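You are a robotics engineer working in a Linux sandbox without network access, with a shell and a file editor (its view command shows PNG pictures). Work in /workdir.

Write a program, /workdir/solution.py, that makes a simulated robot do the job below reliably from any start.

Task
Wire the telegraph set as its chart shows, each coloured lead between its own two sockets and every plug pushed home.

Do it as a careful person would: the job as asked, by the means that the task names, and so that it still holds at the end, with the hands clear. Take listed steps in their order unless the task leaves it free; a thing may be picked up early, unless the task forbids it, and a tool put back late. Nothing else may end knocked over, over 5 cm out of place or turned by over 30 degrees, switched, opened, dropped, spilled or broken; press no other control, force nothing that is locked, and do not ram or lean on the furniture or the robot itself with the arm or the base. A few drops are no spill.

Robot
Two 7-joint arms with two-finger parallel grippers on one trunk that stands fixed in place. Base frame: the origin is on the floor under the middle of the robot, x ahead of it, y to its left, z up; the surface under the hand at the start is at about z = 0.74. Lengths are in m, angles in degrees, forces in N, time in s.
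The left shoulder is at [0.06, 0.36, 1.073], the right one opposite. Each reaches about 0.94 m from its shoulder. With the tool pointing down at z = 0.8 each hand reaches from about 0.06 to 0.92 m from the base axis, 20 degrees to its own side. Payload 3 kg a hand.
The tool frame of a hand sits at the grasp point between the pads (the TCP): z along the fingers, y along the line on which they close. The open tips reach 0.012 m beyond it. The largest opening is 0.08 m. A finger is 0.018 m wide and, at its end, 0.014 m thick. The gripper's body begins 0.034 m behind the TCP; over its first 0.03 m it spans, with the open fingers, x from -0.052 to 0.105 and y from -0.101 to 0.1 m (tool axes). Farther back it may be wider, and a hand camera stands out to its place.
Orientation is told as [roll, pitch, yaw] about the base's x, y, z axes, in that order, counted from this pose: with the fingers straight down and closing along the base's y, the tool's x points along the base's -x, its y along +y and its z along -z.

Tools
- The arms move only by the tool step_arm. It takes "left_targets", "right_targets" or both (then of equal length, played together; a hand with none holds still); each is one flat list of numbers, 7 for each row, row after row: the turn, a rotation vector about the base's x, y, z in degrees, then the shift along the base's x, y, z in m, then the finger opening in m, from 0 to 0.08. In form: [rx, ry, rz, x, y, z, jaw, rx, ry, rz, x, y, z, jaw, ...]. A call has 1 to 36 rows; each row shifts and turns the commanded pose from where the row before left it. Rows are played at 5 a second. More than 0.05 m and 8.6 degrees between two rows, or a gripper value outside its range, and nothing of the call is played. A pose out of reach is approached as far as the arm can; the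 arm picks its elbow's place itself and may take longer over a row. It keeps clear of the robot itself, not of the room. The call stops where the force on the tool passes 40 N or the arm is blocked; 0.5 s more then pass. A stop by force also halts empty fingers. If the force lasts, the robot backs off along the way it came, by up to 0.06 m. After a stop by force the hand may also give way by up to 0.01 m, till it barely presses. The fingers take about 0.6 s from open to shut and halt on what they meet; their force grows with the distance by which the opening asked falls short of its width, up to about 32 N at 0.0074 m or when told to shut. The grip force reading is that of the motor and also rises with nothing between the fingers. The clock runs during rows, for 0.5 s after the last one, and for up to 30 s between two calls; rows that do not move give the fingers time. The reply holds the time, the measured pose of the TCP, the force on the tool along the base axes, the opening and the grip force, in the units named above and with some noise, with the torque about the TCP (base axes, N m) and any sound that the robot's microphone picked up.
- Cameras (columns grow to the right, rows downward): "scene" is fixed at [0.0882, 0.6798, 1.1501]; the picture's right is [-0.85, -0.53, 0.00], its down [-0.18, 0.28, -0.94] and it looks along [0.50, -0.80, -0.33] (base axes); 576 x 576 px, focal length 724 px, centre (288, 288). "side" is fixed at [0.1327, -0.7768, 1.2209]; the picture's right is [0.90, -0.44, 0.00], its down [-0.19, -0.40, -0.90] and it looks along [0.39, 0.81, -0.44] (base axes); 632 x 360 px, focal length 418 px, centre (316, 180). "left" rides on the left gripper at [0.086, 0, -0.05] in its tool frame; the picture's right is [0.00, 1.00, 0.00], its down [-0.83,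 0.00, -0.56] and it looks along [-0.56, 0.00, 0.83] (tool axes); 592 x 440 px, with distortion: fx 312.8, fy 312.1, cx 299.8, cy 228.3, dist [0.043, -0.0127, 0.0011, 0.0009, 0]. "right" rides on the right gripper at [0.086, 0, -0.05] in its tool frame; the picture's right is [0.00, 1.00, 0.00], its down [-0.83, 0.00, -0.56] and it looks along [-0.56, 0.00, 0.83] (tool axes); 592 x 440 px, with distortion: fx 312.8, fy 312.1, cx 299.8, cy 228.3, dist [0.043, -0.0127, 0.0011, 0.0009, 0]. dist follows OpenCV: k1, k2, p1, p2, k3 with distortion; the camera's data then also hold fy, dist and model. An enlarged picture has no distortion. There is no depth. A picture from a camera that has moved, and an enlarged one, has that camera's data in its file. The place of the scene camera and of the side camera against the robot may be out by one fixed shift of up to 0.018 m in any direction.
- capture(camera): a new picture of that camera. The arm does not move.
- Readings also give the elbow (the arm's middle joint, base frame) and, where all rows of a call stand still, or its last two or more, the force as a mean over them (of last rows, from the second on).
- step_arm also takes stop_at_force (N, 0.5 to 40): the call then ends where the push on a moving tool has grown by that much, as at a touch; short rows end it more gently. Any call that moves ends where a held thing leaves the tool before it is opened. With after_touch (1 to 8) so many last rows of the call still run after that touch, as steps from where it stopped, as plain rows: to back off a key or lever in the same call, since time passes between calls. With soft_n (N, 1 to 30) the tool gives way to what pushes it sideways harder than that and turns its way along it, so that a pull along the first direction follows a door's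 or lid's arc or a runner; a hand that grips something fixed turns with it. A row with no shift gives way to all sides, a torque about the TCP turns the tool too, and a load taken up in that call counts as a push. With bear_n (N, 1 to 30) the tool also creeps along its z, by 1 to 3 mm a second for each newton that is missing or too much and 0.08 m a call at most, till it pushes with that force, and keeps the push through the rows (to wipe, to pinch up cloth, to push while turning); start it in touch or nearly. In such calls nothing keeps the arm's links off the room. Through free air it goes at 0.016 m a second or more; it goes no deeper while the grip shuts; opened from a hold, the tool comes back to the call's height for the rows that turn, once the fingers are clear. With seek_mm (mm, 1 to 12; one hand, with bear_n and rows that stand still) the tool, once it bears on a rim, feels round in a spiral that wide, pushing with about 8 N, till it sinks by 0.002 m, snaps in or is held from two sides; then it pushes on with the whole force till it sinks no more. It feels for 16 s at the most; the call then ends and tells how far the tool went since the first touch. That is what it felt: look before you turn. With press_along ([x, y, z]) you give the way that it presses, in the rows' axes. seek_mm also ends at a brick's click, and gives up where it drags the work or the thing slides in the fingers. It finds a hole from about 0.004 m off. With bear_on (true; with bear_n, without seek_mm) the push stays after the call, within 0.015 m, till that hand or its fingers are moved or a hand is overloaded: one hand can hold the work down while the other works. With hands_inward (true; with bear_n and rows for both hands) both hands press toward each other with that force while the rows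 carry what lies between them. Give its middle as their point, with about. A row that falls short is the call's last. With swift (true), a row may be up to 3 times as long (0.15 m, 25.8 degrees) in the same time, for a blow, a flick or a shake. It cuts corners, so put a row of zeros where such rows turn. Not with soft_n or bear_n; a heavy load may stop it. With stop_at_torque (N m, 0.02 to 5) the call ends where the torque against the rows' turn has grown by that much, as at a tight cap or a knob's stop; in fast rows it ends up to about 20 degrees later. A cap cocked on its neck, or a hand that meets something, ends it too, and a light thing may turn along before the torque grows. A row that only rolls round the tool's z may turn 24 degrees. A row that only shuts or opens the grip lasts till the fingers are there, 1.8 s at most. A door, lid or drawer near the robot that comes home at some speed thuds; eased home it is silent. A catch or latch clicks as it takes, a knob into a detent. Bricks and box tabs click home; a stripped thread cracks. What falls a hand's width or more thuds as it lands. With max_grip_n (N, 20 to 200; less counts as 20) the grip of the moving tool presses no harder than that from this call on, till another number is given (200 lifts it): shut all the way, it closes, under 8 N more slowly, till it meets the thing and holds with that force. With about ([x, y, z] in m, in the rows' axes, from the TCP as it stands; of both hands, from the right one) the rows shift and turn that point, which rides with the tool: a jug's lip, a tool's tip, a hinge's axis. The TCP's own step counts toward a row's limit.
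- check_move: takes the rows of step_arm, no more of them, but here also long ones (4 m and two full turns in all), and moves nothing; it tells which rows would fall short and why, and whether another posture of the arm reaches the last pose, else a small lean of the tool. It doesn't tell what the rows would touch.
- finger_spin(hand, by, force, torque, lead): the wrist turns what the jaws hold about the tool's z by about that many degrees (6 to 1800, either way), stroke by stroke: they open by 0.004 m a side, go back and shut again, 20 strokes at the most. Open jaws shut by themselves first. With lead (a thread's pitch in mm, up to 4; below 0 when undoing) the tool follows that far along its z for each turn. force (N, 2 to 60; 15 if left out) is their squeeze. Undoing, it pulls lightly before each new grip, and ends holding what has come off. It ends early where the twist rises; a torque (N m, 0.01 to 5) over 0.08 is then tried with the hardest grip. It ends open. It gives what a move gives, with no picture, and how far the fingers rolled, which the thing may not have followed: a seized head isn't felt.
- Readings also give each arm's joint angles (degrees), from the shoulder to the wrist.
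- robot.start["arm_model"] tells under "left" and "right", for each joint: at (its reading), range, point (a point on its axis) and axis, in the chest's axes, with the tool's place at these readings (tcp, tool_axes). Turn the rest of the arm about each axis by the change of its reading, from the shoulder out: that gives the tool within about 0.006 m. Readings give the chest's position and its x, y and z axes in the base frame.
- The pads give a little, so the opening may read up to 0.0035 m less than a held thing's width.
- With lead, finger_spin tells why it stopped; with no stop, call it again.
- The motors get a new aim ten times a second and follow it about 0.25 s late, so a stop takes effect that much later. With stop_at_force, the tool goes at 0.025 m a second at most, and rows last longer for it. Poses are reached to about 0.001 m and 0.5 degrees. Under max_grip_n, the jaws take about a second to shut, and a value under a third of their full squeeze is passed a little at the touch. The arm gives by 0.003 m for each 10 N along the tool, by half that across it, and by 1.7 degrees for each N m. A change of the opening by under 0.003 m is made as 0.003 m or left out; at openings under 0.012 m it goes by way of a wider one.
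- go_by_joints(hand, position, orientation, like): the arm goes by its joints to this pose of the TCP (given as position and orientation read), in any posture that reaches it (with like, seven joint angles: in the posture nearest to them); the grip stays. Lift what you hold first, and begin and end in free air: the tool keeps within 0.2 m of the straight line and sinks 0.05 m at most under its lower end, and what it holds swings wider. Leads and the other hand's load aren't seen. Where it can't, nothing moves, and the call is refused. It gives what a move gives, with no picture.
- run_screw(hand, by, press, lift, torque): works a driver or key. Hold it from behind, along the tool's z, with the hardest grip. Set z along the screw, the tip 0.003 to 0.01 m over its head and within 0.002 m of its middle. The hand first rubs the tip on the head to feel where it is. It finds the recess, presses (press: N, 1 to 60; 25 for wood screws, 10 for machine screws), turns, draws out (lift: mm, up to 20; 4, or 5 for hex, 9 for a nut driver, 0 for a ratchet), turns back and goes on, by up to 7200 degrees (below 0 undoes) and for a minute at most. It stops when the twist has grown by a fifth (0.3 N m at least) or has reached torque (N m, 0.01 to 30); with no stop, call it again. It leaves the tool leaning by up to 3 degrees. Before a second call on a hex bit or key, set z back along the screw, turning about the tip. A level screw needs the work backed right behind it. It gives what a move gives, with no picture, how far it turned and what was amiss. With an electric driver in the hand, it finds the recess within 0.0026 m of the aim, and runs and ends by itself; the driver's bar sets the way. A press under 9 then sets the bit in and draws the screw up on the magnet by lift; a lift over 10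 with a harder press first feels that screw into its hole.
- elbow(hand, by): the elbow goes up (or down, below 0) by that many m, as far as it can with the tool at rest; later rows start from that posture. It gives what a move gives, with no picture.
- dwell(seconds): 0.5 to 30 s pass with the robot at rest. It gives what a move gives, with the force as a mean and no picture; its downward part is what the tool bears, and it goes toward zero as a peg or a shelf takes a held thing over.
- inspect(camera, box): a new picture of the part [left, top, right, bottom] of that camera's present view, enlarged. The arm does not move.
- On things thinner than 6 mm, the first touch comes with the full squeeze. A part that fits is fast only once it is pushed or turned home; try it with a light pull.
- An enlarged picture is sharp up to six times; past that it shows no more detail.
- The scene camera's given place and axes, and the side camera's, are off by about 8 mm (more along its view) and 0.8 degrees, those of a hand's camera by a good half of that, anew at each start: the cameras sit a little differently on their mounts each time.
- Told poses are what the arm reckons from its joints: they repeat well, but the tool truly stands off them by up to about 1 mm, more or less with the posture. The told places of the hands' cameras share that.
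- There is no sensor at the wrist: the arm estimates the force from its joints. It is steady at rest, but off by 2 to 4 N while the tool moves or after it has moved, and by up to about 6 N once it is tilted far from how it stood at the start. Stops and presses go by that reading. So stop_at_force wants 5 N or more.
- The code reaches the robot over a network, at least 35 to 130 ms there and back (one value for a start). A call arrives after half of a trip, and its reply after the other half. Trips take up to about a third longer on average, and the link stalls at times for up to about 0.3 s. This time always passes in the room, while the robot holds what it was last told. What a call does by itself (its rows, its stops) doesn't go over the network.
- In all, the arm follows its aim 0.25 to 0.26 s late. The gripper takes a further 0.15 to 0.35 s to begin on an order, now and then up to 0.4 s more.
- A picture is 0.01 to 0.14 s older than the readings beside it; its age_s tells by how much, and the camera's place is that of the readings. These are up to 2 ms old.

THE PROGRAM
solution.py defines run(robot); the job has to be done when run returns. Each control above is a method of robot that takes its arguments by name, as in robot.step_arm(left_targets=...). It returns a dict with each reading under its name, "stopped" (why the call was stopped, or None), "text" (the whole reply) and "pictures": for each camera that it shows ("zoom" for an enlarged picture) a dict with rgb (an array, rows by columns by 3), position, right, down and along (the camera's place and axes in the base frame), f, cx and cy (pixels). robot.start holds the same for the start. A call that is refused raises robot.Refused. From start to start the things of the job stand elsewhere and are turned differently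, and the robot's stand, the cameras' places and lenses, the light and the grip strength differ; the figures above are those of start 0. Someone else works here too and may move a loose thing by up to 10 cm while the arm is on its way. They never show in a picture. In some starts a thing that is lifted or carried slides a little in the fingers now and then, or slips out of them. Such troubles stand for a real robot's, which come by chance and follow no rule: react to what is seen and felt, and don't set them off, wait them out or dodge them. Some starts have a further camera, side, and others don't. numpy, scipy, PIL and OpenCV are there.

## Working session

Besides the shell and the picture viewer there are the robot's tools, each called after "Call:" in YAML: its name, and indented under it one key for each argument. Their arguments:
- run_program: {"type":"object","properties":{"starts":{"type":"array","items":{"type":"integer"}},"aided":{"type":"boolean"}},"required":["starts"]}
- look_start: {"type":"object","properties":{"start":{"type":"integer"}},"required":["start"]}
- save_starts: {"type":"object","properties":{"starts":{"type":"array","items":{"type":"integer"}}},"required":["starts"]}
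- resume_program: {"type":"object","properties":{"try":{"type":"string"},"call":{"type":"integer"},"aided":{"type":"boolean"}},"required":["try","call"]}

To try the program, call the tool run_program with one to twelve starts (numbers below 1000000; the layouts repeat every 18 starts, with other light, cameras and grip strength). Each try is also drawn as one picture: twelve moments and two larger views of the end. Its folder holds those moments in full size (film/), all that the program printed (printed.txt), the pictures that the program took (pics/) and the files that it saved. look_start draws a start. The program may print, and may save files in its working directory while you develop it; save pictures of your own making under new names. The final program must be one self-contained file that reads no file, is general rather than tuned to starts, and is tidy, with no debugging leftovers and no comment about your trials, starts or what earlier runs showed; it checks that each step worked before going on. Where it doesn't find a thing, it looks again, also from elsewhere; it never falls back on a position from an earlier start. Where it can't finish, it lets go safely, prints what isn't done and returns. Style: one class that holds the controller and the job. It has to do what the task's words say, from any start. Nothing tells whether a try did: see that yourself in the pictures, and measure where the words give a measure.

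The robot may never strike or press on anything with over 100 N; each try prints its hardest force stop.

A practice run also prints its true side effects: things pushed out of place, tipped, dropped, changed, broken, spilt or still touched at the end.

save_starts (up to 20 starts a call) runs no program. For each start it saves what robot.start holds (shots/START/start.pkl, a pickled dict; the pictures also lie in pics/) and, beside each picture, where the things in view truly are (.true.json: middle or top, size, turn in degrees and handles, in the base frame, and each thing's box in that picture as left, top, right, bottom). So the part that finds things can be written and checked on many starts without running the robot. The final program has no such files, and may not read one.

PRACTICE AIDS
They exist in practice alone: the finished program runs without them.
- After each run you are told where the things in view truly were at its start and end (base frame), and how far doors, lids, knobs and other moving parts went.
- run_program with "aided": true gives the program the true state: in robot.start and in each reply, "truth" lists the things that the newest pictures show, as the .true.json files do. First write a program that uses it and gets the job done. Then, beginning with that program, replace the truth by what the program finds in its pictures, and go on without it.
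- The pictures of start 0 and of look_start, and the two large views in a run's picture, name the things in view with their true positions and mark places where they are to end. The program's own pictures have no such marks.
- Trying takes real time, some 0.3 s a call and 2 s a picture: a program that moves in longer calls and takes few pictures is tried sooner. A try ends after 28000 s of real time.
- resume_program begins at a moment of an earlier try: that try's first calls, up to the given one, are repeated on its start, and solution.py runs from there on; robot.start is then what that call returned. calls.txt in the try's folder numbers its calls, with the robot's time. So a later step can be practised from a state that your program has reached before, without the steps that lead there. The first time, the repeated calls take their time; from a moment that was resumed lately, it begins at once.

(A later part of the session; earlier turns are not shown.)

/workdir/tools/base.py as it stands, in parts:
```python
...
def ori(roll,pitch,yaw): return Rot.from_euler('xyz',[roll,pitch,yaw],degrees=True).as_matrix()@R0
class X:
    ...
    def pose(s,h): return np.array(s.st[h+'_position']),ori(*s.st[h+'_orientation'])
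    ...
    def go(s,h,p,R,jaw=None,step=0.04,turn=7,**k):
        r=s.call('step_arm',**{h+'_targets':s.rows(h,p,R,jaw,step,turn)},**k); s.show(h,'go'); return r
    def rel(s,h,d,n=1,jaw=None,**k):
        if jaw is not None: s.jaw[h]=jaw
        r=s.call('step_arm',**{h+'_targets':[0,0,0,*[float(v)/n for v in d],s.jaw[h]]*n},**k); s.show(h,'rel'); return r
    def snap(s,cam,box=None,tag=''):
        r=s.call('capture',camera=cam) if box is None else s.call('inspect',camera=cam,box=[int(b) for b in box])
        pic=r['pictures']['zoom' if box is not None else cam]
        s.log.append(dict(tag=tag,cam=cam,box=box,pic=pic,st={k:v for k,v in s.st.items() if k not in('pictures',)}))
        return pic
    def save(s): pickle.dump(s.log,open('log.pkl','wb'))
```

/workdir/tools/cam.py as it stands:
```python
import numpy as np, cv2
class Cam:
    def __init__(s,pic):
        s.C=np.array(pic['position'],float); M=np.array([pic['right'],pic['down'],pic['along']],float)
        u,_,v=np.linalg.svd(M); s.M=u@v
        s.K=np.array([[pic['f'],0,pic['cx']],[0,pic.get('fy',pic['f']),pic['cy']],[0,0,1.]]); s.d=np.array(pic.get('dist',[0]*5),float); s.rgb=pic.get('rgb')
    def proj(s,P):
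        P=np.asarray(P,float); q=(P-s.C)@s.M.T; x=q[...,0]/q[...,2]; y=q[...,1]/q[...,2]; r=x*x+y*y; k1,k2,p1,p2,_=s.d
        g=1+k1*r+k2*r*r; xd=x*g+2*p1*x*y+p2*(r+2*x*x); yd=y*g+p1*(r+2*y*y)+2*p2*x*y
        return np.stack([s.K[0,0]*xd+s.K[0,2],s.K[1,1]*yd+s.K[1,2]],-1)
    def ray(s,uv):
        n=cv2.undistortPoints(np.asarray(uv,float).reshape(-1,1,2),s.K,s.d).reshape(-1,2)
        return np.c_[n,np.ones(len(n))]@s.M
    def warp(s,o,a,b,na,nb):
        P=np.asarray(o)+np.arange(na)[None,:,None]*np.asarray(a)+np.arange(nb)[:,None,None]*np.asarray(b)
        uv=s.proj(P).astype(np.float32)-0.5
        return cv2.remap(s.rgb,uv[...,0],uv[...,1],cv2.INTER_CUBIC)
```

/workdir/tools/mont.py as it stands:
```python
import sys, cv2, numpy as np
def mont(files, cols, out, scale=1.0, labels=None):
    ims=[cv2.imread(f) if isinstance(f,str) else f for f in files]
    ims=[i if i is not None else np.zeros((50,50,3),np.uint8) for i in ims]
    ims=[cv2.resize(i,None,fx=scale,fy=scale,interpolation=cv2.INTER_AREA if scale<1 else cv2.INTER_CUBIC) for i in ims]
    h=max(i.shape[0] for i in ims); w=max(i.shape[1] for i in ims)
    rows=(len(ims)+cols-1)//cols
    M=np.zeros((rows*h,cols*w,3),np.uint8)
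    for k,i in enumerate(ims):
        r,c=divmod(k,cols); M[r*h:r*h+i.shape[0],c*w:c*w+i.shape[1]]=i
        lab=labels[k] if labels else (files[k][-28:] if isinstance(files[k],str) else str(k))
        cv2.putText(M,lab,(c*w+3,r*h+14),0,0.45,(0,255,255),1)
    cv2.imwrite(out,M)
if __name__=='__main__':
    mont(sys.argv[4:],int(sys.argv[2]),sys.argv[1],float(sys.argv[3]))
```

View /workdir/tmp/m1.png

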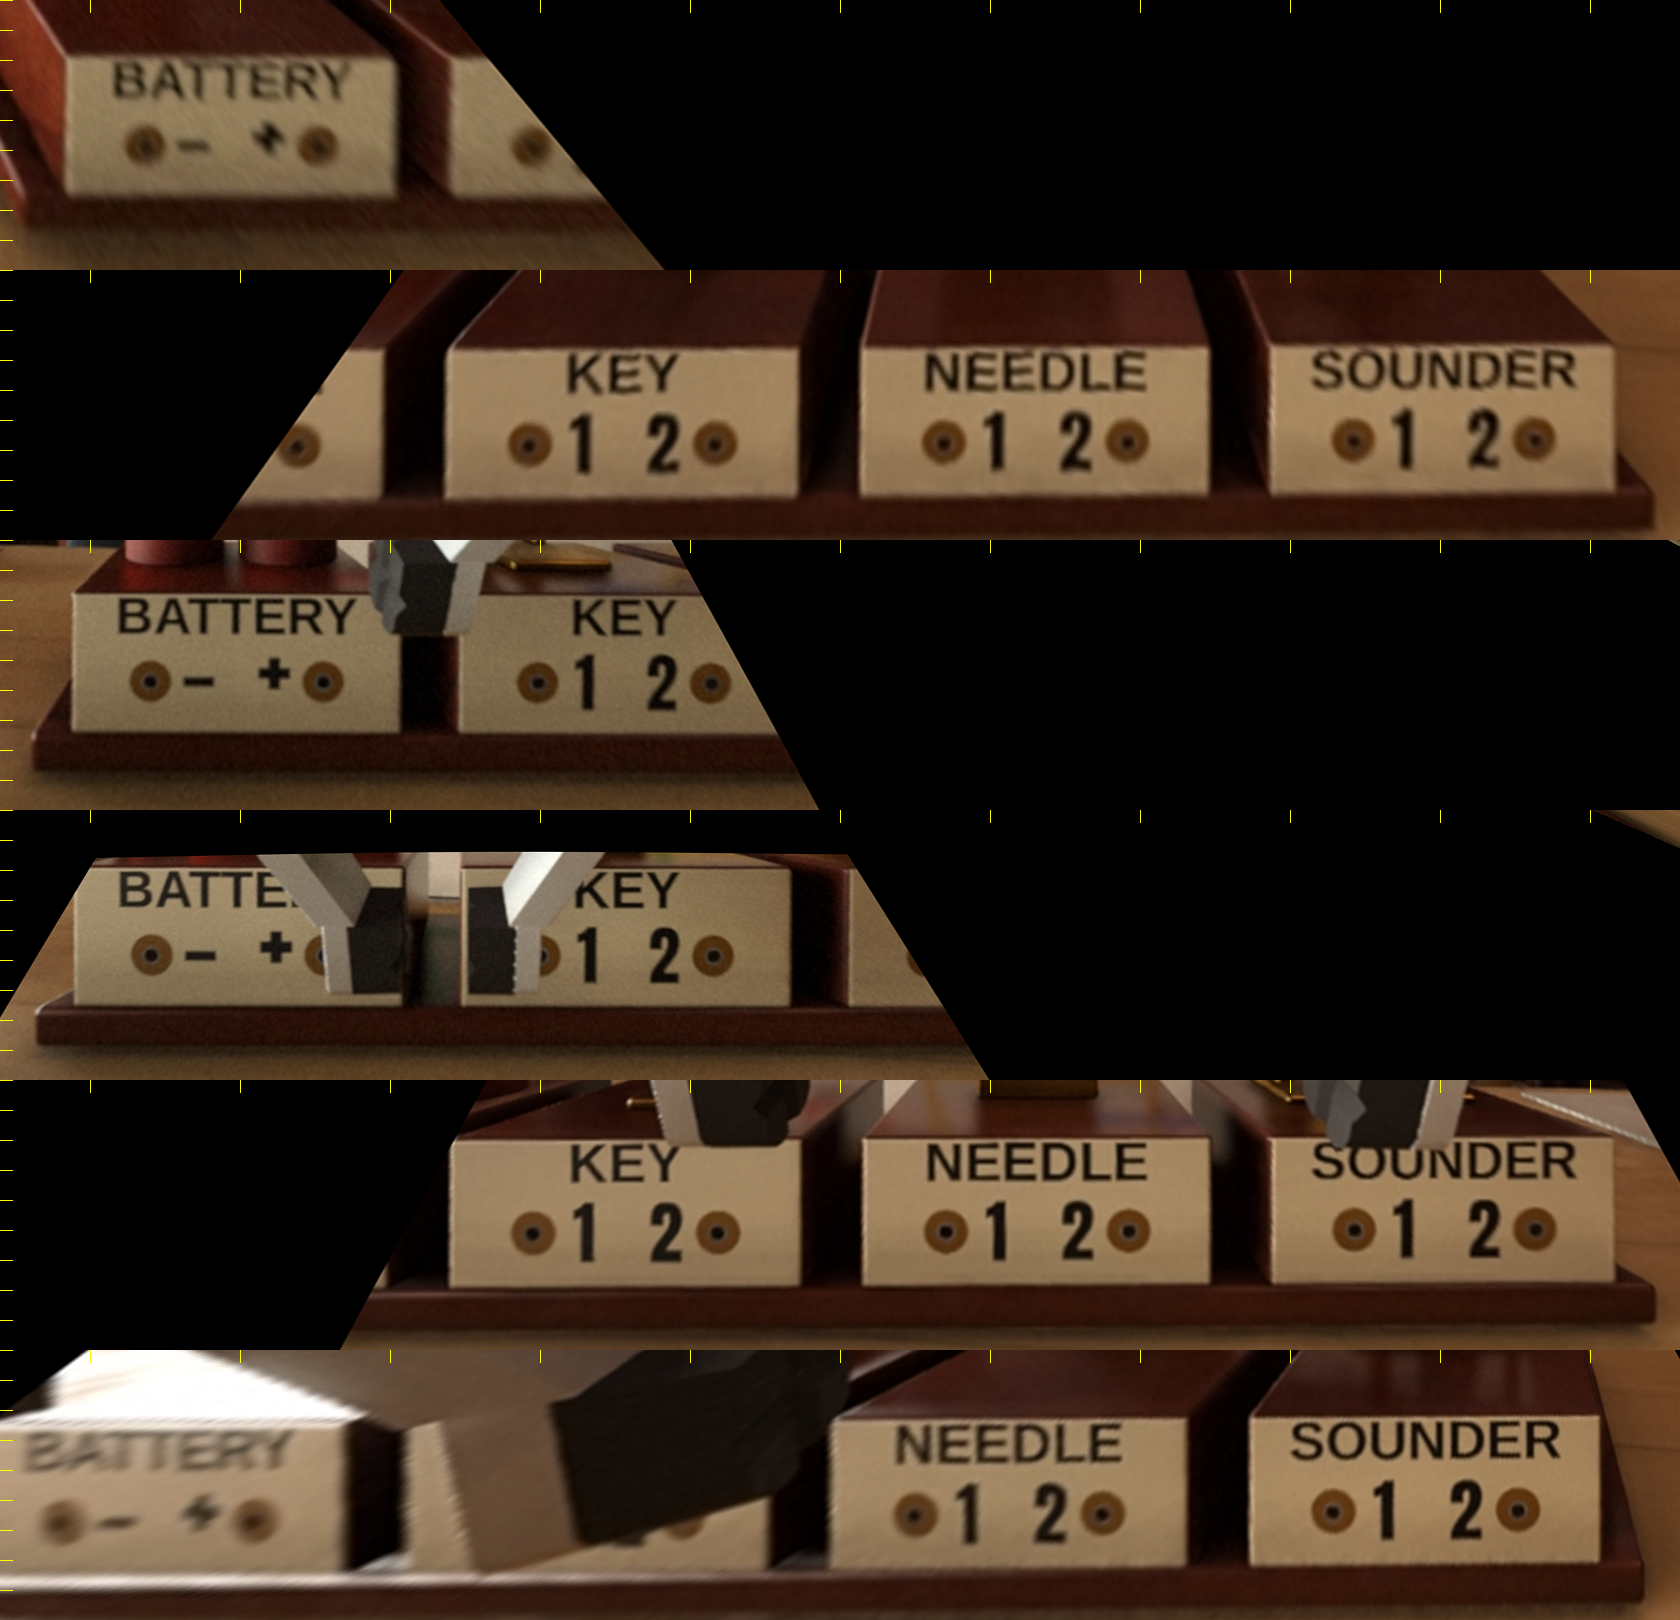

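```bash
cd /workdir; cat > tools/e2.py <<'E'
def campose(C,yaw,tilt,roll=0):
    R=ori(0,0,yaw)@Rot.from_euler('y',-tilt,degrees=True).as_matrix()@Rot.from_euler('z',roll,degrees=True).as_matrix()
    return np.array(C)-R@[0.086,0,-0.05],R
def zoom_at(x,h,pic,P,half):
    M=np.array([pic['right'],pic['down'],pic['along']]); q=M@(np.array(P)-pic['position']); u=pic['f']*q[0]/q[2]+pic['cx']; v=pic['f']*q[1]/q[2]+pic['cy']
    H,W=pic['rgb'].shape[:2]
    u=np.clip(u,half,W-half); v=np.clip(v,half*.75,H-half*.75)
    return x.snap(h,[u-half,v-half*.75,u+half,v+half*.75],tag='zoom')
def run(robot):
    x=X(robot)
    for h,s,other,park in(('left',1,'right',None),('right',-1,'left',None)):
        x.go(h,[0.42,0.3*s,1.0],ori(0,0,0))
    for h,s in (('left',1),('right',-1)):
        yc=-0.11+0.1*s
        for C,yaw,pitch in (([0.36,yc,0.95],7,0),([0.36,yc,0.85],7,-20),([0.42,yc+0.16*s,0.90],7-40*s,-5),([0.42,yc-0.10*s,0.88],7+35*s,-10),([0.45,yc,0.93],7,15),([0.44,yc,0.85],7,-5)):
            R=ori(0,pitch,yaw); p=np.array(C)-R@[0.086,0,-0.05]
            x.go(h,p,R); x.rel(h,[0,0,0],2); pic=x.snap(h,tag='cal')
        sock=np.array([0.616,-0.11,0.771])-0.055*np.array([.9925,.122,0])+s*0.095*np.array([-.122,.9925,0])
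        zoom_at(x,h,pic,sock,48)
        x.go(h,[0.42,yc,0.95],ori(0,0,0))
        x.go(h,[0.42,0.3*s,1.0],ori(0,0,0))
    # side view of the left hand
    x.go('left',[0.40,0.15,0.92],ori(0,0,0),jaw=0.03)
    x.go('right',[0.40,-0.12,0.95],ori(0,-50,90))
    pic=x.snap('right',tag='hand'); zoom_at(x,'right',pic,[0.39,0.15,0.98],100)
    x.go('left',[0.40,0.15,0.92],ori(0,0,90)); pic=x.snap('right',tag='hand'); zoom_at(x,'right',pic,[0.39,0.15,0.98],130)
    x.go('left',[0.40,0.15,0.92],ori(0,0,0)); x.go('left',[0.40,0.15,0.92],ori(0,0,-90)); pic=x.snap('right',tag='hand'); zoom_at(x,'right',pic,[0.39,0.15,0.98],130)
    x.go('left',[0.42,0.3,1.0],ori(0,0,0),jaw=0.08)
    # side view of the set
    x.go('right',[0.45,-0.35,1.0],ori(0,-20,90))
    x.go('right',[0.59,-0.40,0.90],ori(0,-25,97)); pic=x.snap('right',tag='set'); zoom_at(x,'right',pic,[0.56,-0.05,0.82],70)
    x.go('right',[0.5,-0.30,1.0],ori(0,0,0))
    x.go('right',[0.55,-0.382,0.86],ori(0,33,0)); pic=x.snap('right',tag='plug'); zoom_at(x,'right',pic,[0.465,-0.382,0.747],70)
    x.save()
E
cat tools/base.py tools/e2.py > solution.py
```

```text
(no output)
```

Call:
run_program:
  starts: [0]
  aided: true

```text
start 0: the program ran to its end; ended at 73 s after 64 calls; force stops 0; side effects: none; picture: runs/003_start0/film.png
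truly, at the start (base frame, m): red lead middle [0.432, -0.025, 0.743]; red plug middle [0.473, 0.209, 0.747], turned -9.0 degrees; red plug middle [0.392, -0.259, 0.747], turned 170.0 degrees; yellow lead middle [0.352, -0.131, 0.743]; yellow plug middle [0.338, 0.106, 0.747], turned 4.0 degrees; yellow plug middle [0.37, -0.369, 0.747], turned -176.0 degrees; blue lead middle [0.469, -0.145, 0.743]; blue plug middle [0.434, 0.085, 0.75], turned 22.0 degrees; blue plug middle [0.465, -0.382, 0.747], turned -179.0 degrees; green lead middle [0.419, 0.045, 0.743]; green plug middle [0.458, 0.278, 0.747], turned -3.0 degrees; green plug middle [0.334, -0.174, 0.747], turned 147.0 degrees; lens tube middle [0.555, 0.415, 0.8], turned -90.0 degrees; telegraph set middle [0.616, -0.11, 0.813], turned -83.0 degrees; black eyepiece middle [0.5, 0.415, 0.77], turned -90.0 degrees; wiring chart middle [0.838, -0.109, 0.873], turned -94.0 degrees
truly, at the end (base frame, m): red lead middle [0.432, -0.025, 0.743]; red plug middle [0.473, 0.209, 0.747], turned -9.0 degrees; red plug middle [0.392, -0.259, 0.747], turned 170.0 degrees; yellow lead middle [0.352, -0.131, 0.743]; yellow plug middle [0.338, 0.106, 0.747], turned 4.0 degrees; yellow plug middle [0.37, -0.369, 0.747], turned -176.0 degrees; blue lead middle [0.469, -0.145, 0.743]; blue plug middle [0.434, 0.085, 0.75], turned 22.0 degrees; blue plug middle [0.465, -0.382, 0.747], turned -179.0 degrees; green lead middle [0.419, 0.045, 0.743]; green plug middle [0.458, 0.278, 0.747], turned -3.0 degrees; green plug middle [0.334, -0.174, 0.747], turned 147.0 degrees; new wheel middle [0.48, -0.535, 0.772], turned -90.0 degrees; wheel stand middle [0.52, -0.535, 0.756], turned -90.0 degrees; swivel mirror middle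 [0.444, 0.415, 0.784], turned -75.0 degrees; black eyepiece middle [0.5, 0.415, 0.77], turned -90.0 degrees

go t 42.4 right [0.5302, -0.1986, 0.8075] [0.1, -4.5, 7.1] F [-0.5, 0.8, -0.9] T [-0.07, 0.03, 0.13] jaw 0.08 0.0 q [-12.6, 23.5, 26.9, 138.2, -34.3, 19.2, 37.2] stop None pics []
rel t 43.3 right [0.5303, -0.199, 0.8076] [0.1, -4.5, 7.0] F [-0.3, 0.7, -1.0] T [-0.08, 0.07, 0.13] jaw 0.08 0.1 q [-12.6, 23.5, 26.9, 138.3, -34.3, 19.1, 37.2] stop None pics []
go t 45.0 right [0.419, -0.2103, 0.9501] [-0.2, -0.4, 0.3] F [0.8, 0.3, -2.0] T [0.13, 0.29, -0.16] jaw 0.08 0.0 q [-16.3, -20.9, 41.5, 155.8, 20.3, 41.7, 7.5] stop None pics []
go t 46.1 right [0.4193, -0.2994, 1.0008] [0.3, 0.0, 0.0] F [-0.5, 0.3, 0.0] T [0.15, 0.13, -0.14] jaw 0.08 0.1 q [-20.0, -30.9, 30.3, 156.6, 19.4, 52.3, -5.5] stop None pics []
go t 47.7 left [0.4002, 0.1493, 0.9201] [0.2, 0.1, -0.1] F [-2.4, -1.5, -0.9] T [0.18, -0.38, 0.07] jaw 0.0294 0.0 q [16.1, -10.0, 16.4, 155.3, 4.6, 34.5, 28.4] stop None pics []
go t 51.2 right [0.4004, -0.1212, 0.949] [-0.2, -50.3, 90.4] F [-2.3, -2.3, 1.1] T [-0.01, 0.02, -0.2] jaw 0.08 0.1 q [25.5, -11.6, -2.3, 157.4, 80.8, 45.3, -133.9] stop None pics []
go t 54.5 left [0.4002, 0.1497, 0.9201] [0.3, -0.1, 90.1] F [-2.0, -3.0, 0.0] T [0.33, -0.34, 0.15] jaw 0.0294 0.0 q [6.2, -10.7, 26.8, 155.2, 8.5, 34.9, 115.7] stop None pics []
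go t 57.8 left [0.4005, 0.1497, 0.9205] [-0.2, 0.0, -0.2] F [-2.5, -1.0, -1.2] T [0.0, -0.3, 0.01] jaw 0.0294 0.0 q [16.2, -10.1, 16.2, 155.5, 5.3, 34.2, 27.6] stop None pics []
go t 61.0 left [0.4005, 0.1493, 0.92] [-0.3, 0.0, -90.1] F [-0.8, -1.0, 0.2] T [0.04, -0.01, 0.14] jaw 0.0294 0.0 q [25.4, -9.6, 6.6, 155.3, 2.3, 34.5, -60.0] stop None pics []
go t 64.3 left [0.4202, 0.3009, 1.0009] [-0.1, 0.1, 0.3] F [-2.2, -2.4, 1.2] T [0.3, -0.38, 0.19] jaw 0.0798 0.0 q [2.6, -27.1, 6.9, 157.0, 4.2, 50.2, 6.3] stop None pics []
go t 66.0 right [0.4498, -0.35, 1.0001] [0.2, -20.0, 89.7] F [-1.2, 0.8, 0.2] T [0.01, 0.11, -0.11] jaw 0.08 0.1 q [0.1, -20.5, -5.7, 152.0, 22.7, 52.6, -109.5] stop None pics []
go t 67.6 right [0.5905, -0.3995, 0.8996] [0.1, -24.7, 97.0] F [-2.1, 0.3, 0.3] T [0.08, -0.02, -0.12] jaw 0.08 0.1 q [-1.0, 16.3, -9.4, 124.0, 33.4, 53.0, -130.9] stop None pics []
go t 71.2 right [0.5003, -0.3008, 0.9999] [-0.7, 0.1, -0.3] F [-1.1, -2.0, 0.1] T [0.34, -0.01, -0.11] jaw 0.08 0.0 q [5.6, -12.2, 2.3, 143.5, -0.3, 48.8, 8.2] stop None pics []
go t 73.1 right [0.5498, -0.382, 0.8601] [0.8, 33.0, 0.3] F [0.6, -1.7, 2.1] T [0.12, 0.25, -0.09] jaw 0.08 0.0 q [0.2, 26.8, -2.8, 112.4, 0.5, 73.9, -2.9] stop None pics []
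```

```bash
cd /workdir; cat > tools/logm.py <<'E'
import sys,pickle; sys.path.insert(0,'/workdir/tools')
from mont import mont
L=pickle.load(open(sys.argv[1]+'/log.pkl','rb')); cols=int(sys.argv[2]); sc=float(sys.argv[3])
idx=eval(sys.argv[4]) if len(sys.argv)>4 else range(len(L))
idx=[i for i in idx if i<len(L)]
mont([L[i]['pic']['rgb'][...,::-1].copy() for i in idx],cols,'/workdir/tmp/m1.png',sc,[f"{i} {L[i]['cam']} {L[i]['tag']}" for i in idx]); print(len(L))
E
python3 tools/logm.py runs/003_start0 4 0.8 'range(14)'; cp tmp/m1.png tmp/m2.png; python3 tools/logm.py runs/003_start0 3 1 'range(14,30)'
```

```text
24
24
```

View /workdir/tmp/m2.png

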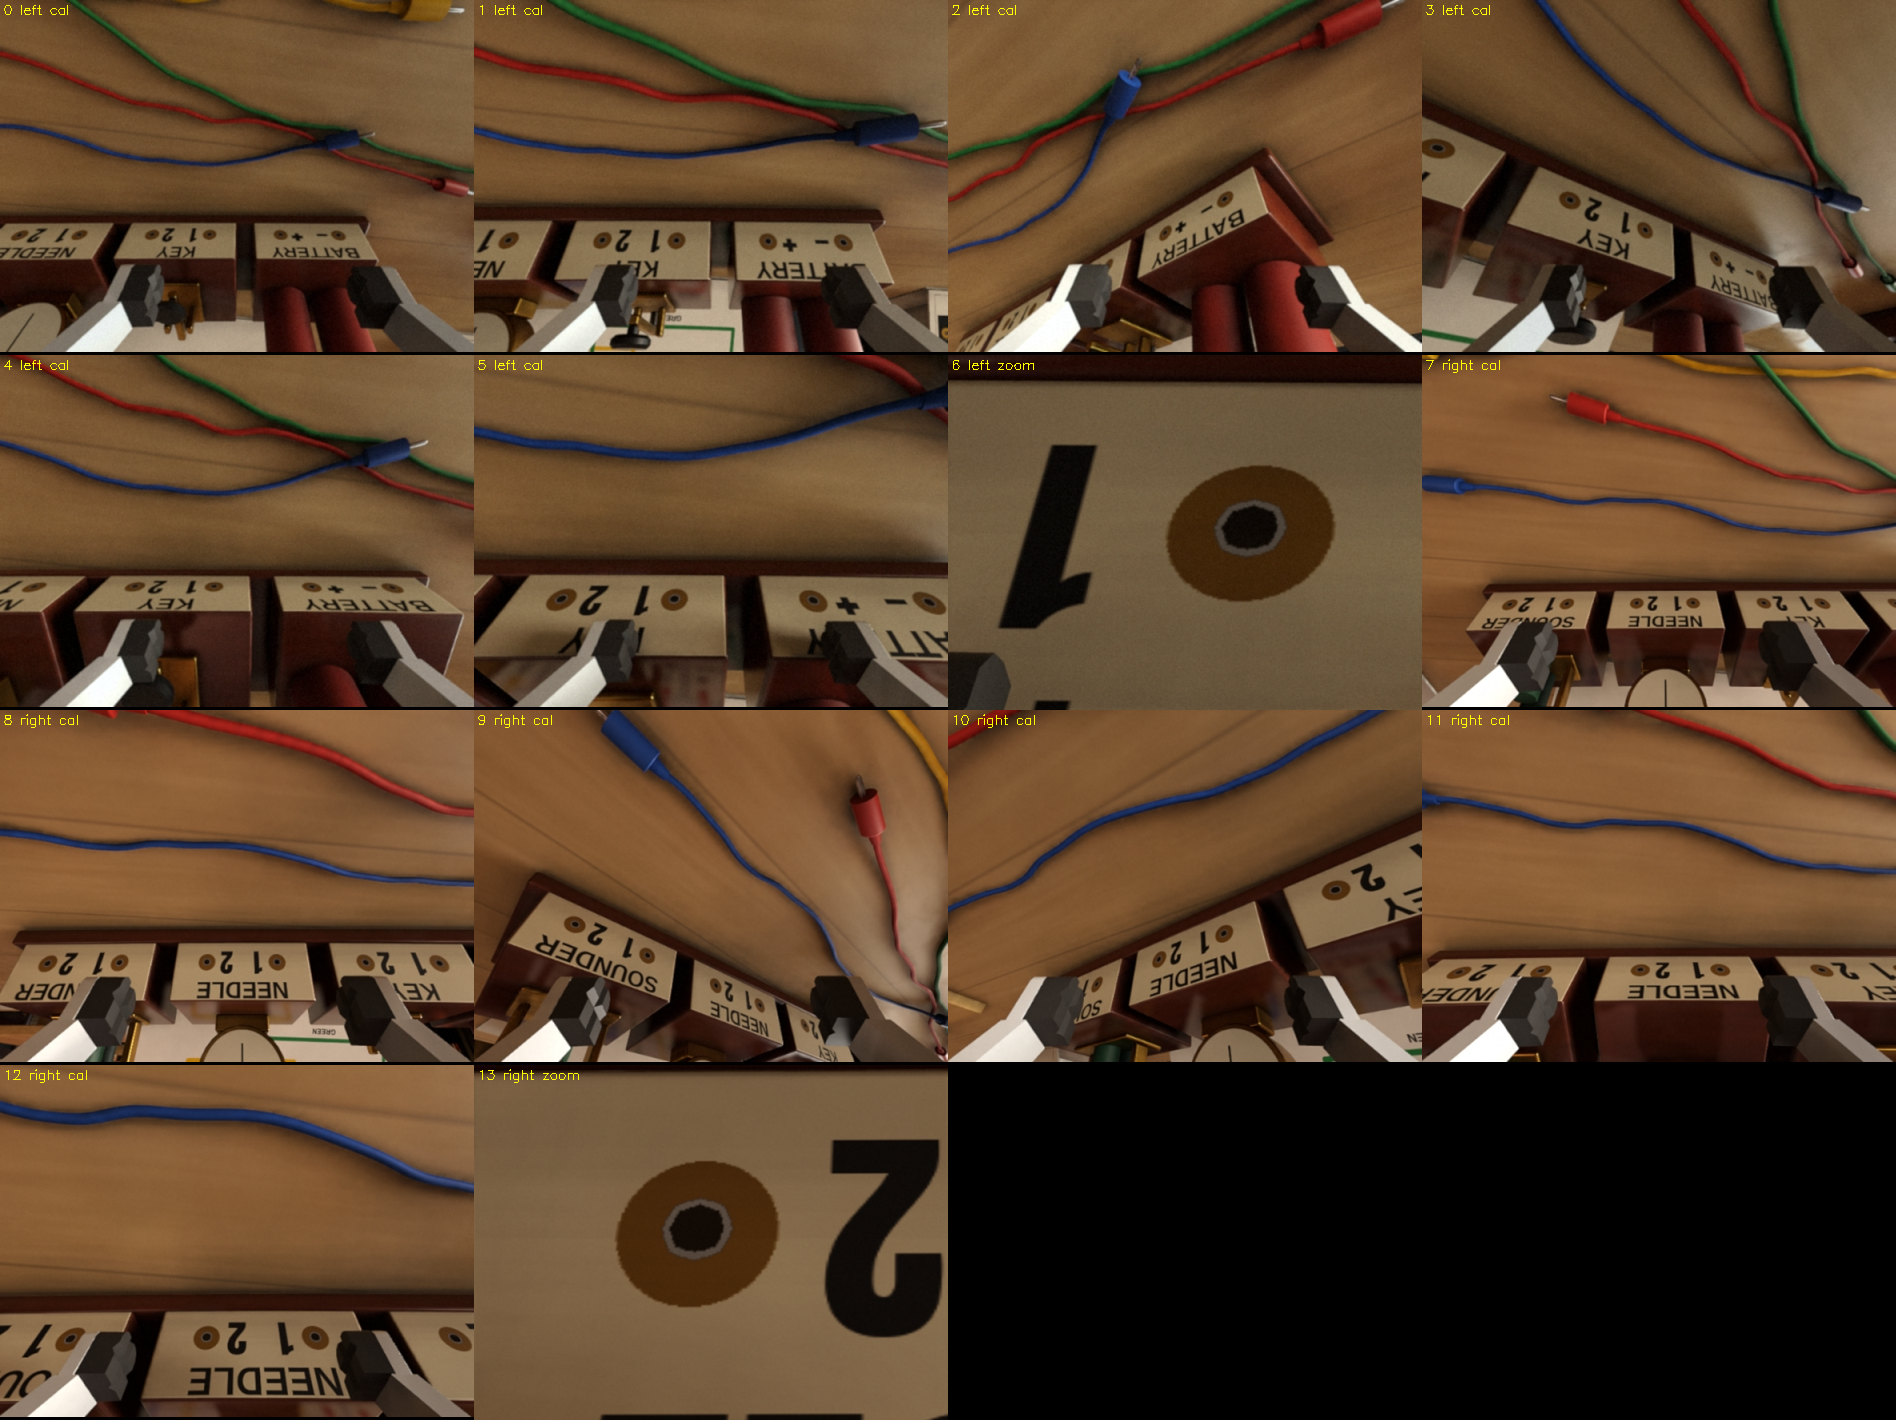

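View /workdir/tmp/m1.png

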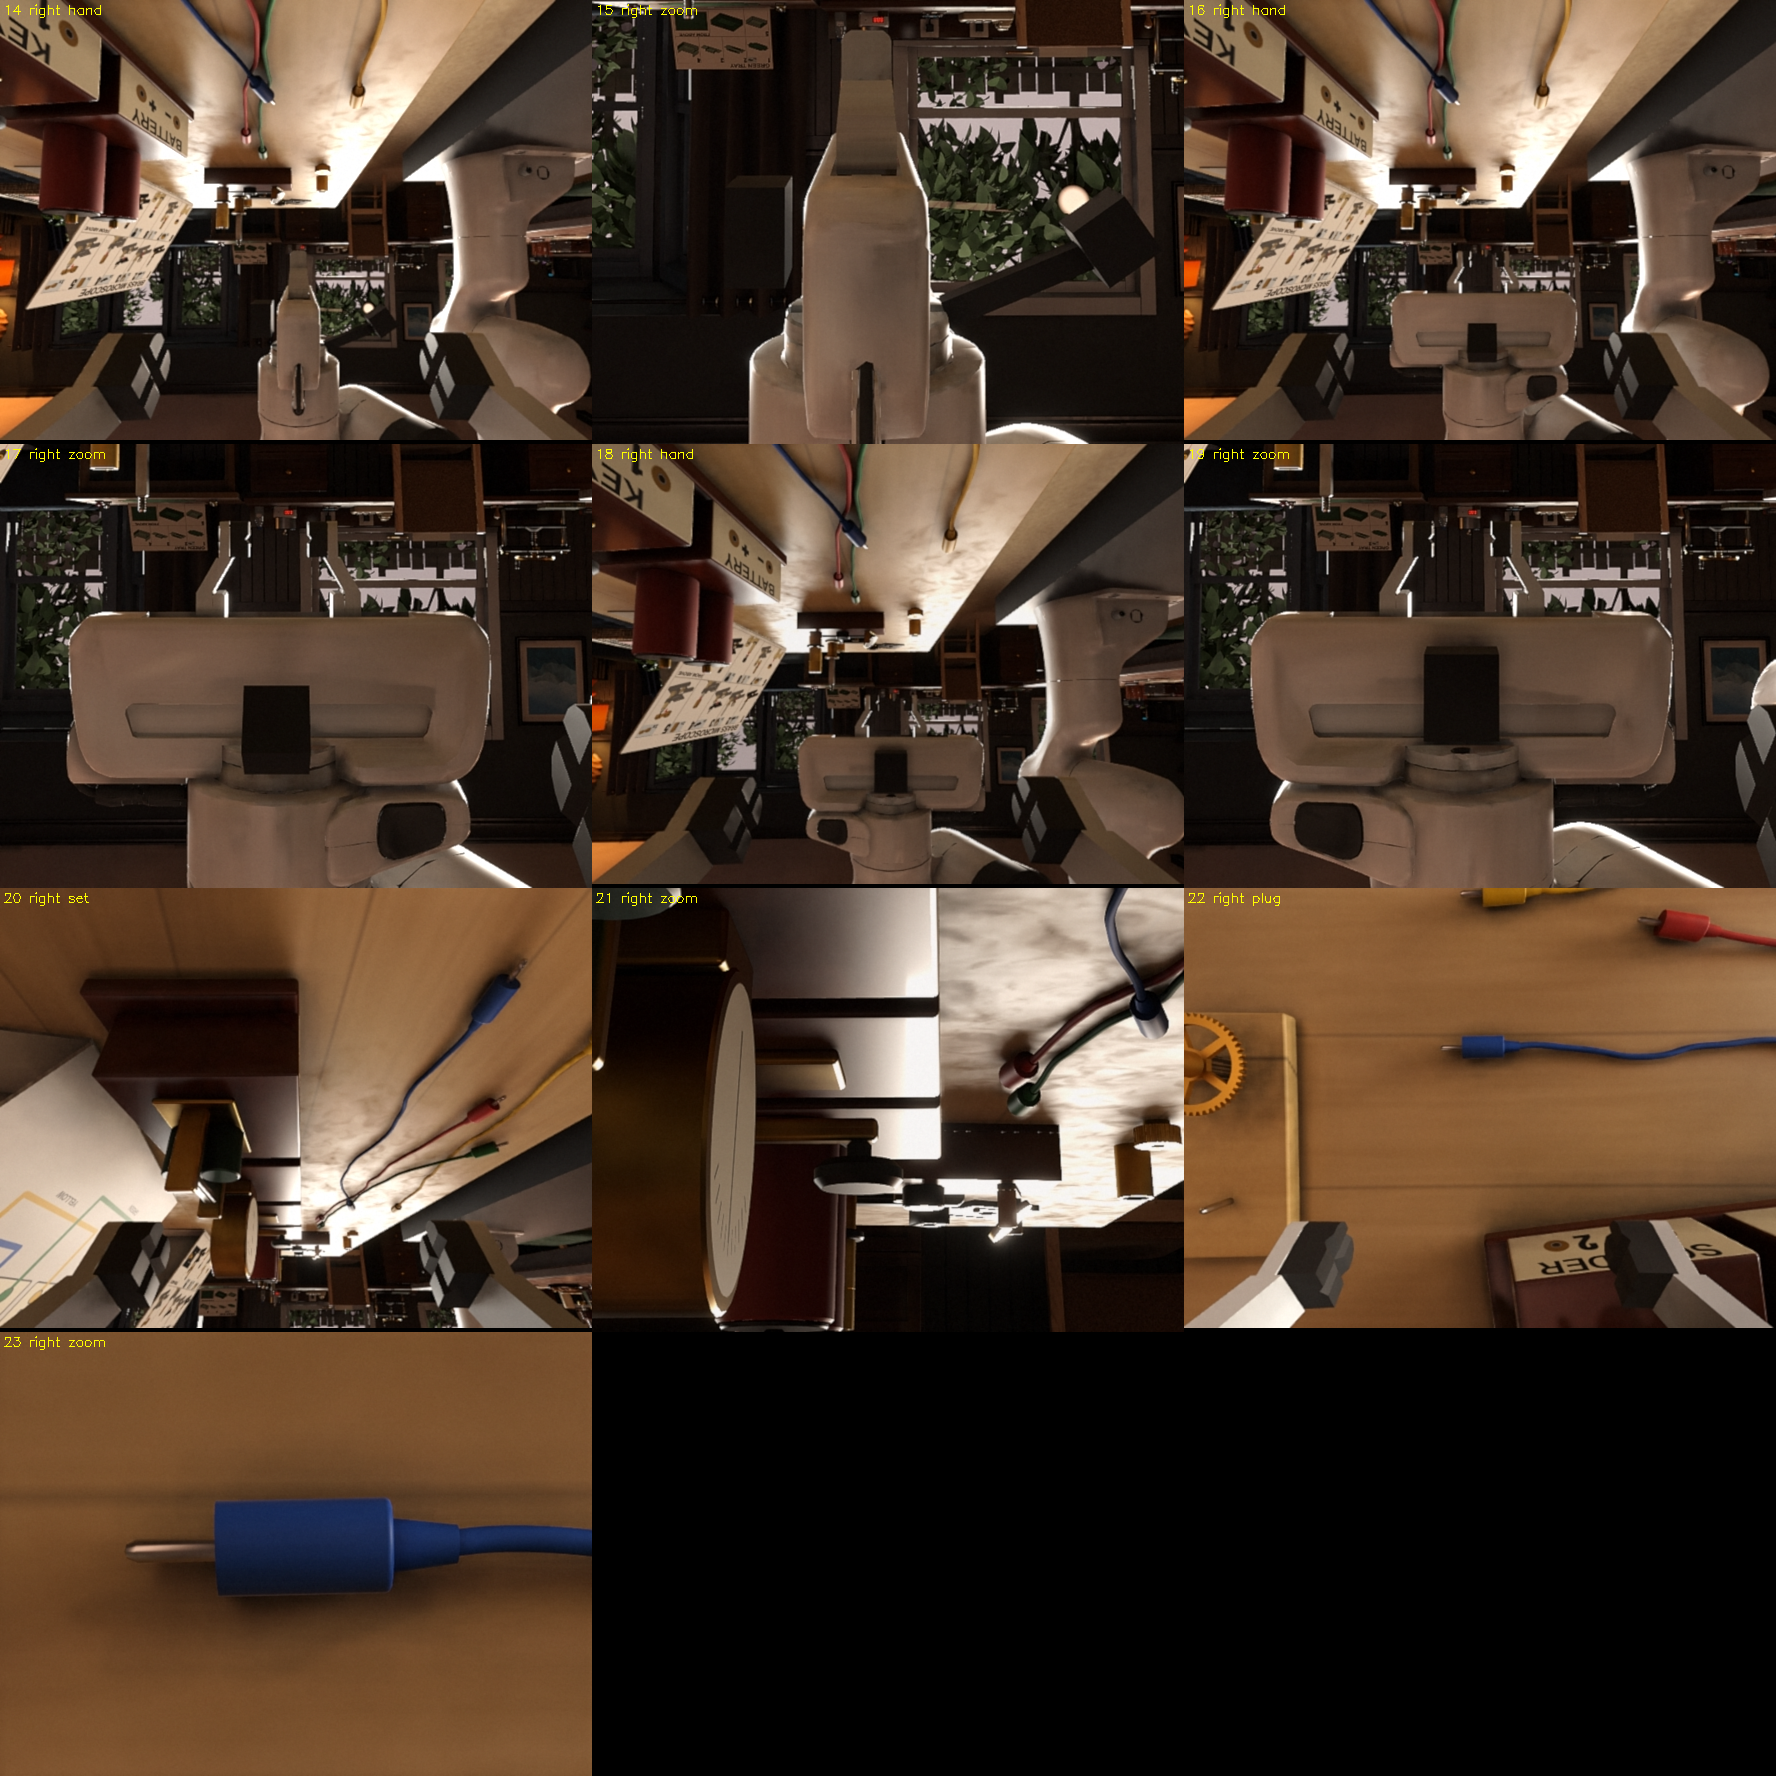

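```bash
cd /workdir; cat > tools/ba0.py <<'E'
import sys; sys.path.insert(0,'tools')
from cam import *; from base import ori,Rot; import pickle
from scipy.optimize import least_squares
L=[l for l in pickle.load(open('runs/003_start0/log.pkl','rb')) if l['tag']=='cal']
def frame(x,y,yaw):
    a=np.radians(yaw); return np.array([x,y,0]),np.array([np.cos(a),np.sin(a),0]),np.array([np.sin(a),-np.cos(a),0])
def socks(o,n,t,pitch,s,z): return np.array([o+t*((k//2-1.5)*pitch+(k%2-.5)*s)+[0,0,z] for k in range(8)])
o,n,t=frame(0.616-0.055*.9925,-0.11-0.055*.122,7)
S=socks(o,n,t,0.132,0.06,0.771)
g=np.arange(-36,37)/4; rr=np.hypot(*np.meshgrid(g,g)); T=np.clip((rr-7)*2+.5,0,1).astype(np.float32); T[rr<2]=-.2
obs=[]
for i,l in enumerate(L):
    c=Cam(l['pic'])
    for k in range(8):
        w=c.warp(S[k]-t*0.025+[0,0,0.025],t/4000,[0,0,-1/4000],201,201).astype(np.float32)
        m=cv2.matchTemplate(w[...,2]+w[...,1],T,cv2.TM_CCOEFF_NORMED); _,v,_,(a,b)=cv2.minMaxLoc(m)
        if v>0.85 and 0<a<128 and 0<b<128:
            a2=a+.5*(m[b,a-1]-m[b,a+1])/(m[b,a-1]-2*m[b,a]+m[b,a+1]); b2=b+.5*(m[b-1,a]-m[b+1,a])/(m[b-1,a]-2*m[b,a]+m[b+1,a])
            P=S[k]+t*(a2-64)/4000-np.array([0,0,1])*(b2-64)/4000
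            obs.append((i,k,c.proj(P),v))
print(len(obs))
def cam(l,d):
    c=Cam(l['pic']); c.C=c.C+d[:3]@c.M; c.M=Rot.from_rotvec(d[3:]).as_matrix()@c.M; return c
def res(p):
    o,n,t=frame(*p[:3]); S=socks(o,n,t,*p[3:6])
    cs=[cam(l,p[6:12] if l['cam']=='left' else p[12:18]) for l in L]
    for j,c in enumerate(cs): c.C=c.C+p[18+3*j:21+3*j]
    return np.r_[np.concatenate([cs[i].proj(S[k])-uv for i,k,uv,v in obs])/0.2,p[18:]/0.0004]
r=least_squares(res,np.r_[o[0],o[1],7,.132,.06,.771,np.zeros(12+3*len(L))],x_scale='jac',loss='soft_l1')
np.set_printoptions(precision=4,suppress=True)
sd=np.sqrt(np.diag(np.linalg.inv(r.jac.T@r.jac)))
print(r.x[:6],sd[:6]); print(r.x[6:18].reshape(2,6)*[1e3,1e3,1e3,57.3,57.3,57.3]);print(sd[6:18].reshape(2,6)*[1e3,1e3,1e3,57.3,57.3,57.3]); print(r.x[18:].reshape(-1,3)*1e3); print(np.std(r.fun[:2*len(obs)])*.2)
for l in L[:6]:
    h=l['cam']; R=ori(*l['st'][h+'_orientation']); print(R.T@(l['pic']['position']-np.array(l['st'][h+'_position'])), (Cam(l['pic']).M@R).ravel())
for l in L[6:]:
    h=l['cam']; R=ori(*l['st'][h+'_orientation']); print(R.T@(l['pic']['position']-np.array(l['st'][h+'_position'])), (Cam(l['pic']).M@R).ravel())
pickle.dump(r.x,open('tmp/ba0.pkl','wb'))
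# metric pictures
A=pickle.load(open('runs/003_start0/log.pkl','rb')); p=r.x; o,n,t=frame(*p[:3]); Z=np.array([0,0,1.])
def grid(w,step):
    w=w.copy()
    for k in range(0,w.shape[1],step): w[:,k]=(w[:,k]*.6+np.array([0,100,100])).astype(np.uint8)
    for k in range(0,w.shape[0],step): w[k]=(w[k]*.6+np.array([0,100,100])).astype(np.uint8)
    return w
gam=lambda w:(255*(w/255.)**.5).astype(np.uint8)
a=grid(gam(cam(A[15],p[12:18]).warp(np.array(A[15]['st']['left_position'])+[0.07,0,0.13],[-1/4000,0,0],[0,0,-1/4000],800,600)),40)
b=grid(gam(cam(A[21],p[12:18]).warp(o-t*0.066+n*0.07+Z*0.89,-n/4000,-Z/4000,800,600)),40)
c=grid(cam(A[8],p[12:18]).warp(o+Z*0.82,t/4000,-Z/4000,800,360),40)
d=grid(cam(A[23],p[12:18]).warp([0.485,-0.42,0.747],[0,1/10000,0],[-1/10000,0,0],800,360),50)
cv2.imwrite('tmp/m1.png',np.vstack([np.hstack([a,b]),np.hstack([c,d])])[...,::-1])
E
python3 tools/ba0.py
```

```text
55
[ 0.554  -0.1179  7.0477  0.1298  0.0579  0.774 ] [0.0004 0.0004 0.0596 0.0003 0.0001 0.0007]
[[-6.6629 -2.9186 -8.0231 -0.254   0.1374  0.211 ]
 [ 2.2805  0.1997  3.0738  0.4237  0.4165 -0.2245]]
[[0.6213 0.6426 0.7706 0.0558 0.0508 0.0496]
 [0.5019 0.6479 0.8144 0.0552 0.052  0.0494]]
[[ 0.0709  0.107  -0.2253]
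 [-0.1529 -0.0141  0.209 ]
 [-0.2787 -0.5578  0.0381]
 [-0.2156  0.0944  0.1526]
 [ 0.0108  0.066  -0.153 ]
 [ 0.0027  0.0431 -0.0884]
 [-0.0008 -0.0868  0.0952]
 [ 0.3285 -0.165  -0.3063]
 [ 0.0094 -0.2691 -0.1074]
 [-0.0141  0.4429  0.1699]
 [-0.0151  0.0297  0.4872]
 [ 0.3094  0.1879 -0.1636]]
0.06978765365962653
[ 0.0855 -0.0004 -0.0506] [ 0.0015  1.     -0.0003 -0.8272  0.001  -0.562  -0.562   0.0011  0.8272]
[ 0.0852 -0.0001 -0.0503] [-0.0002  1.     -0.0016 -0.8275 -0.0011 -0.5615 -0.5615  0.0012  0.8275]
[ 0.0857  0.0006 -0.0507] [ 0.0006  1.     -0.0002 -0.8275  0.0004 -0.5615 -0.5615  0.0005  0.8275]
[ 0.0855 -0.0006 -0.0504] [ 0.0004  1.     -0.0014 -0.8264 -0.0005 -0.5631 -0.5631  0.0014  0.8264]
[ 0.0855 -0.0004 -0.051 ] [ 0.0013  1.     -0.0009 -0.8273  0.0006 -0.5617 -0.5617  0.0015  0.8273]
[ 0.0854 -0.0001 -0.0506] [ 0.0008  1.     -0.001  -0.8271  0.0001 -0.5621 -0.5621  0.0013  0.8271]
[ 0.0871  0.0002 -0.0499] [ 0.0002  1.     -0.0009 -0.8274 -0.0004 -0.5617 -0.5617  0.0009  0.8274]
[ 0.0871 -0.0003 -0.0506] [ 0.0013  1.     -0.0021 -0.8273 -0.0001 -0.5617 -0.5617  0.0025  0.8273]
[ 0.0868  0.0003 -0.0498] [ 0.0005  1.     -0.0005 -0.8271  0.0001 -0.562  -0.562   0.0007  0.8271]
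[ 0.0868 -0.0005 -0.0497] [ 0.0009  1.     -0.0009 -0.8269  0.0002 -0.5623 -0.5623  0.0013  0.8269]
[ 0.087  -0.     -0.0496] [ 0.0014  1.     -0.0008 -0.827   0.0007 -0.5622 -0.5622  0.0014  0.827 ]
[ 0.0871  0.0001 -0.0498] [ 0.0012  1.     -0.0015 -0.827   0.0001 -0.5622 -0.5622  0.0019  0.827 ]
```

View /workdir/tmp/m1.png

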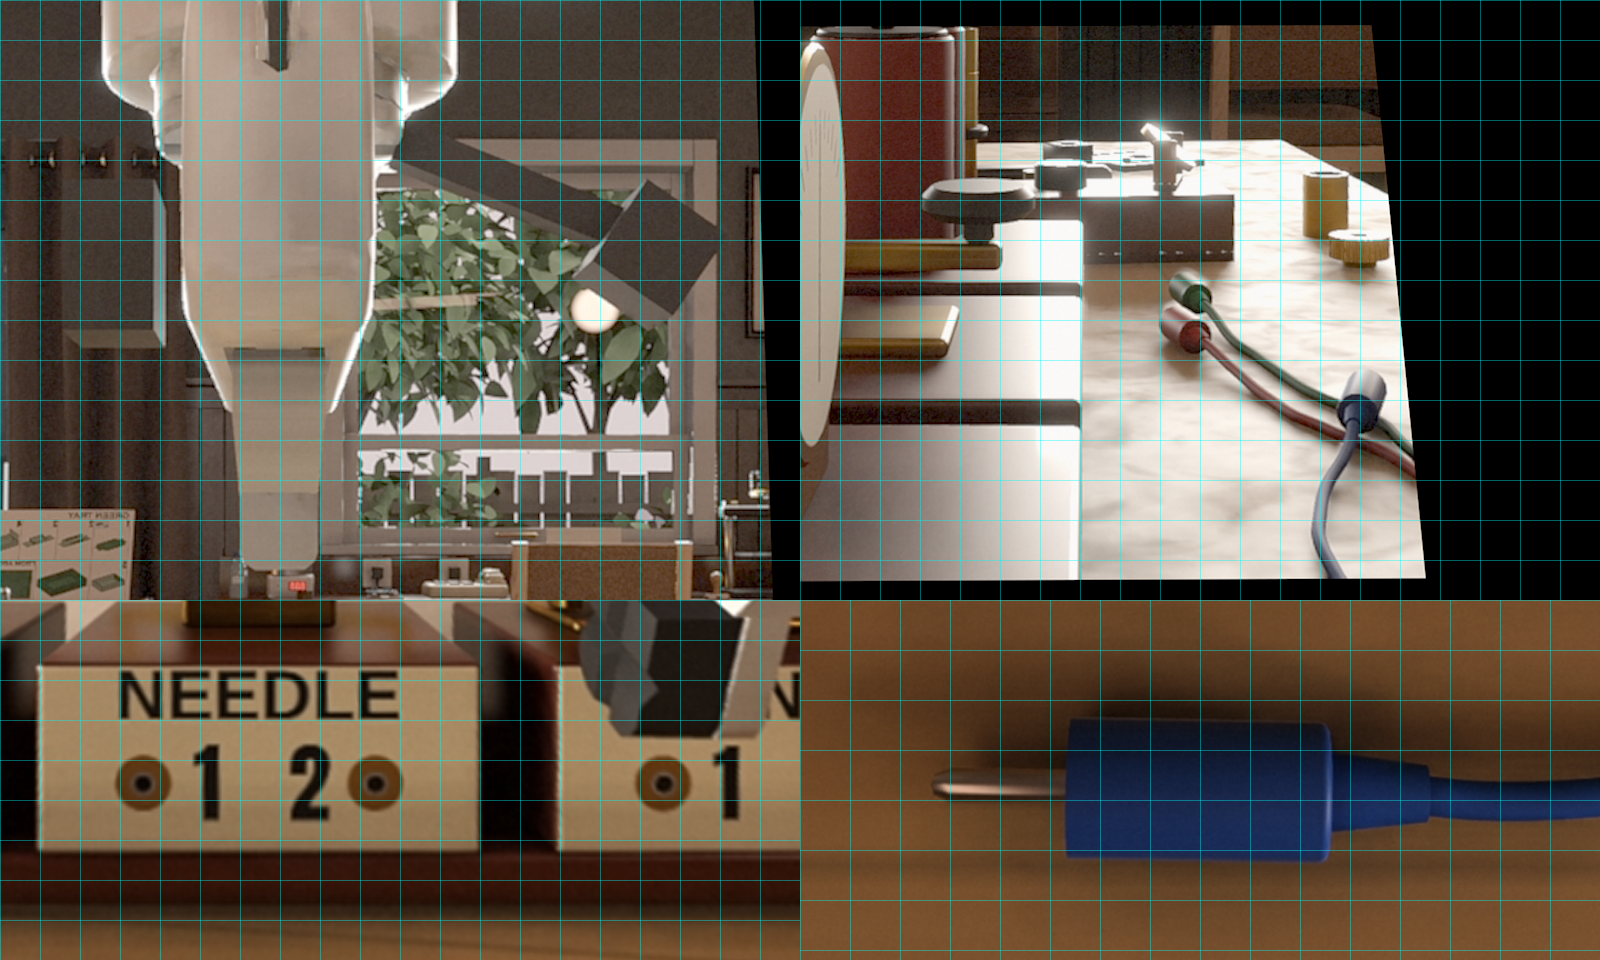

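```bash
cd /workdir; cat > tools/e3.py <<'E'
def run(robot):
    x=X(robot); h='left'
    a=np.radians(7.05); o=np.array([0.554,-0.1179,0.774]); n=np.array([np.cos(a),np.sin(a),0]); t=np.array([np.sin(a),-np.cos(a),0])
    S=[o+t*((k//2-1.5)*.13+(k%2-.5)*.058) for k in range(8)]
    c=np.array([0.458,0.278,0.747]); psi=87; d=np.array([np.cos(np.radians(psi)),np.sin(np.radians(psi)),0])
    R=ori(0,-12,psi)
    g=c-d*0.007; g[2]=0.7555
    x.go(h,g+[0,0,0.1],R,jaw=0.035); x.go(h,g+[0,0,0.03],R); x.snap(h)
    x.go(h,g+[0,0,0.004],R); x.rel(h,[0,0,0],2)
    for i in range(6):
        x.rel(h,[0,0,-0.001],1); 
    x.go(h,g,R); x.snap(h)
    x.rel(h,[0,0,0],2,jaw=0.0); print(x.last['text'][-300:]); x.snap(h); x.snap(h,[230,280,370,385])
    zg=x.pose(h)[0][2]
    x.rel(h,[0,0,0.05],3); x.snap(h); x.snap(h,[230,280,370,385])
    R=ori(0,-12,7.05)
    home=S[0]-n*0.018+[0,0,zg-0.747]
    x.go(h,home-n*0.06+[0,0,0.02],R,step=0.02); x.snap(h)
    x.go(h,home-n*0.02,R); x.go(h,home-n*0.02,R);print(home-n*0.02); x.snap(h); x.snap(h,[230,280,370,385])
    x.go('right',[0.45,-0.25,0.95],ori(0,-10,60))
    x.go('right',[0.49,-0.08,0.83],ori(0,-20,80)); x.snap('right'); x.snap('right',[200,230,400,380])
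    print([q for q in x.last['truth'] if q['name']=='green plug'])
    x.save()
E
cat tools/base.py tools/e3.py > solution.py
```

```text
(no output)
```

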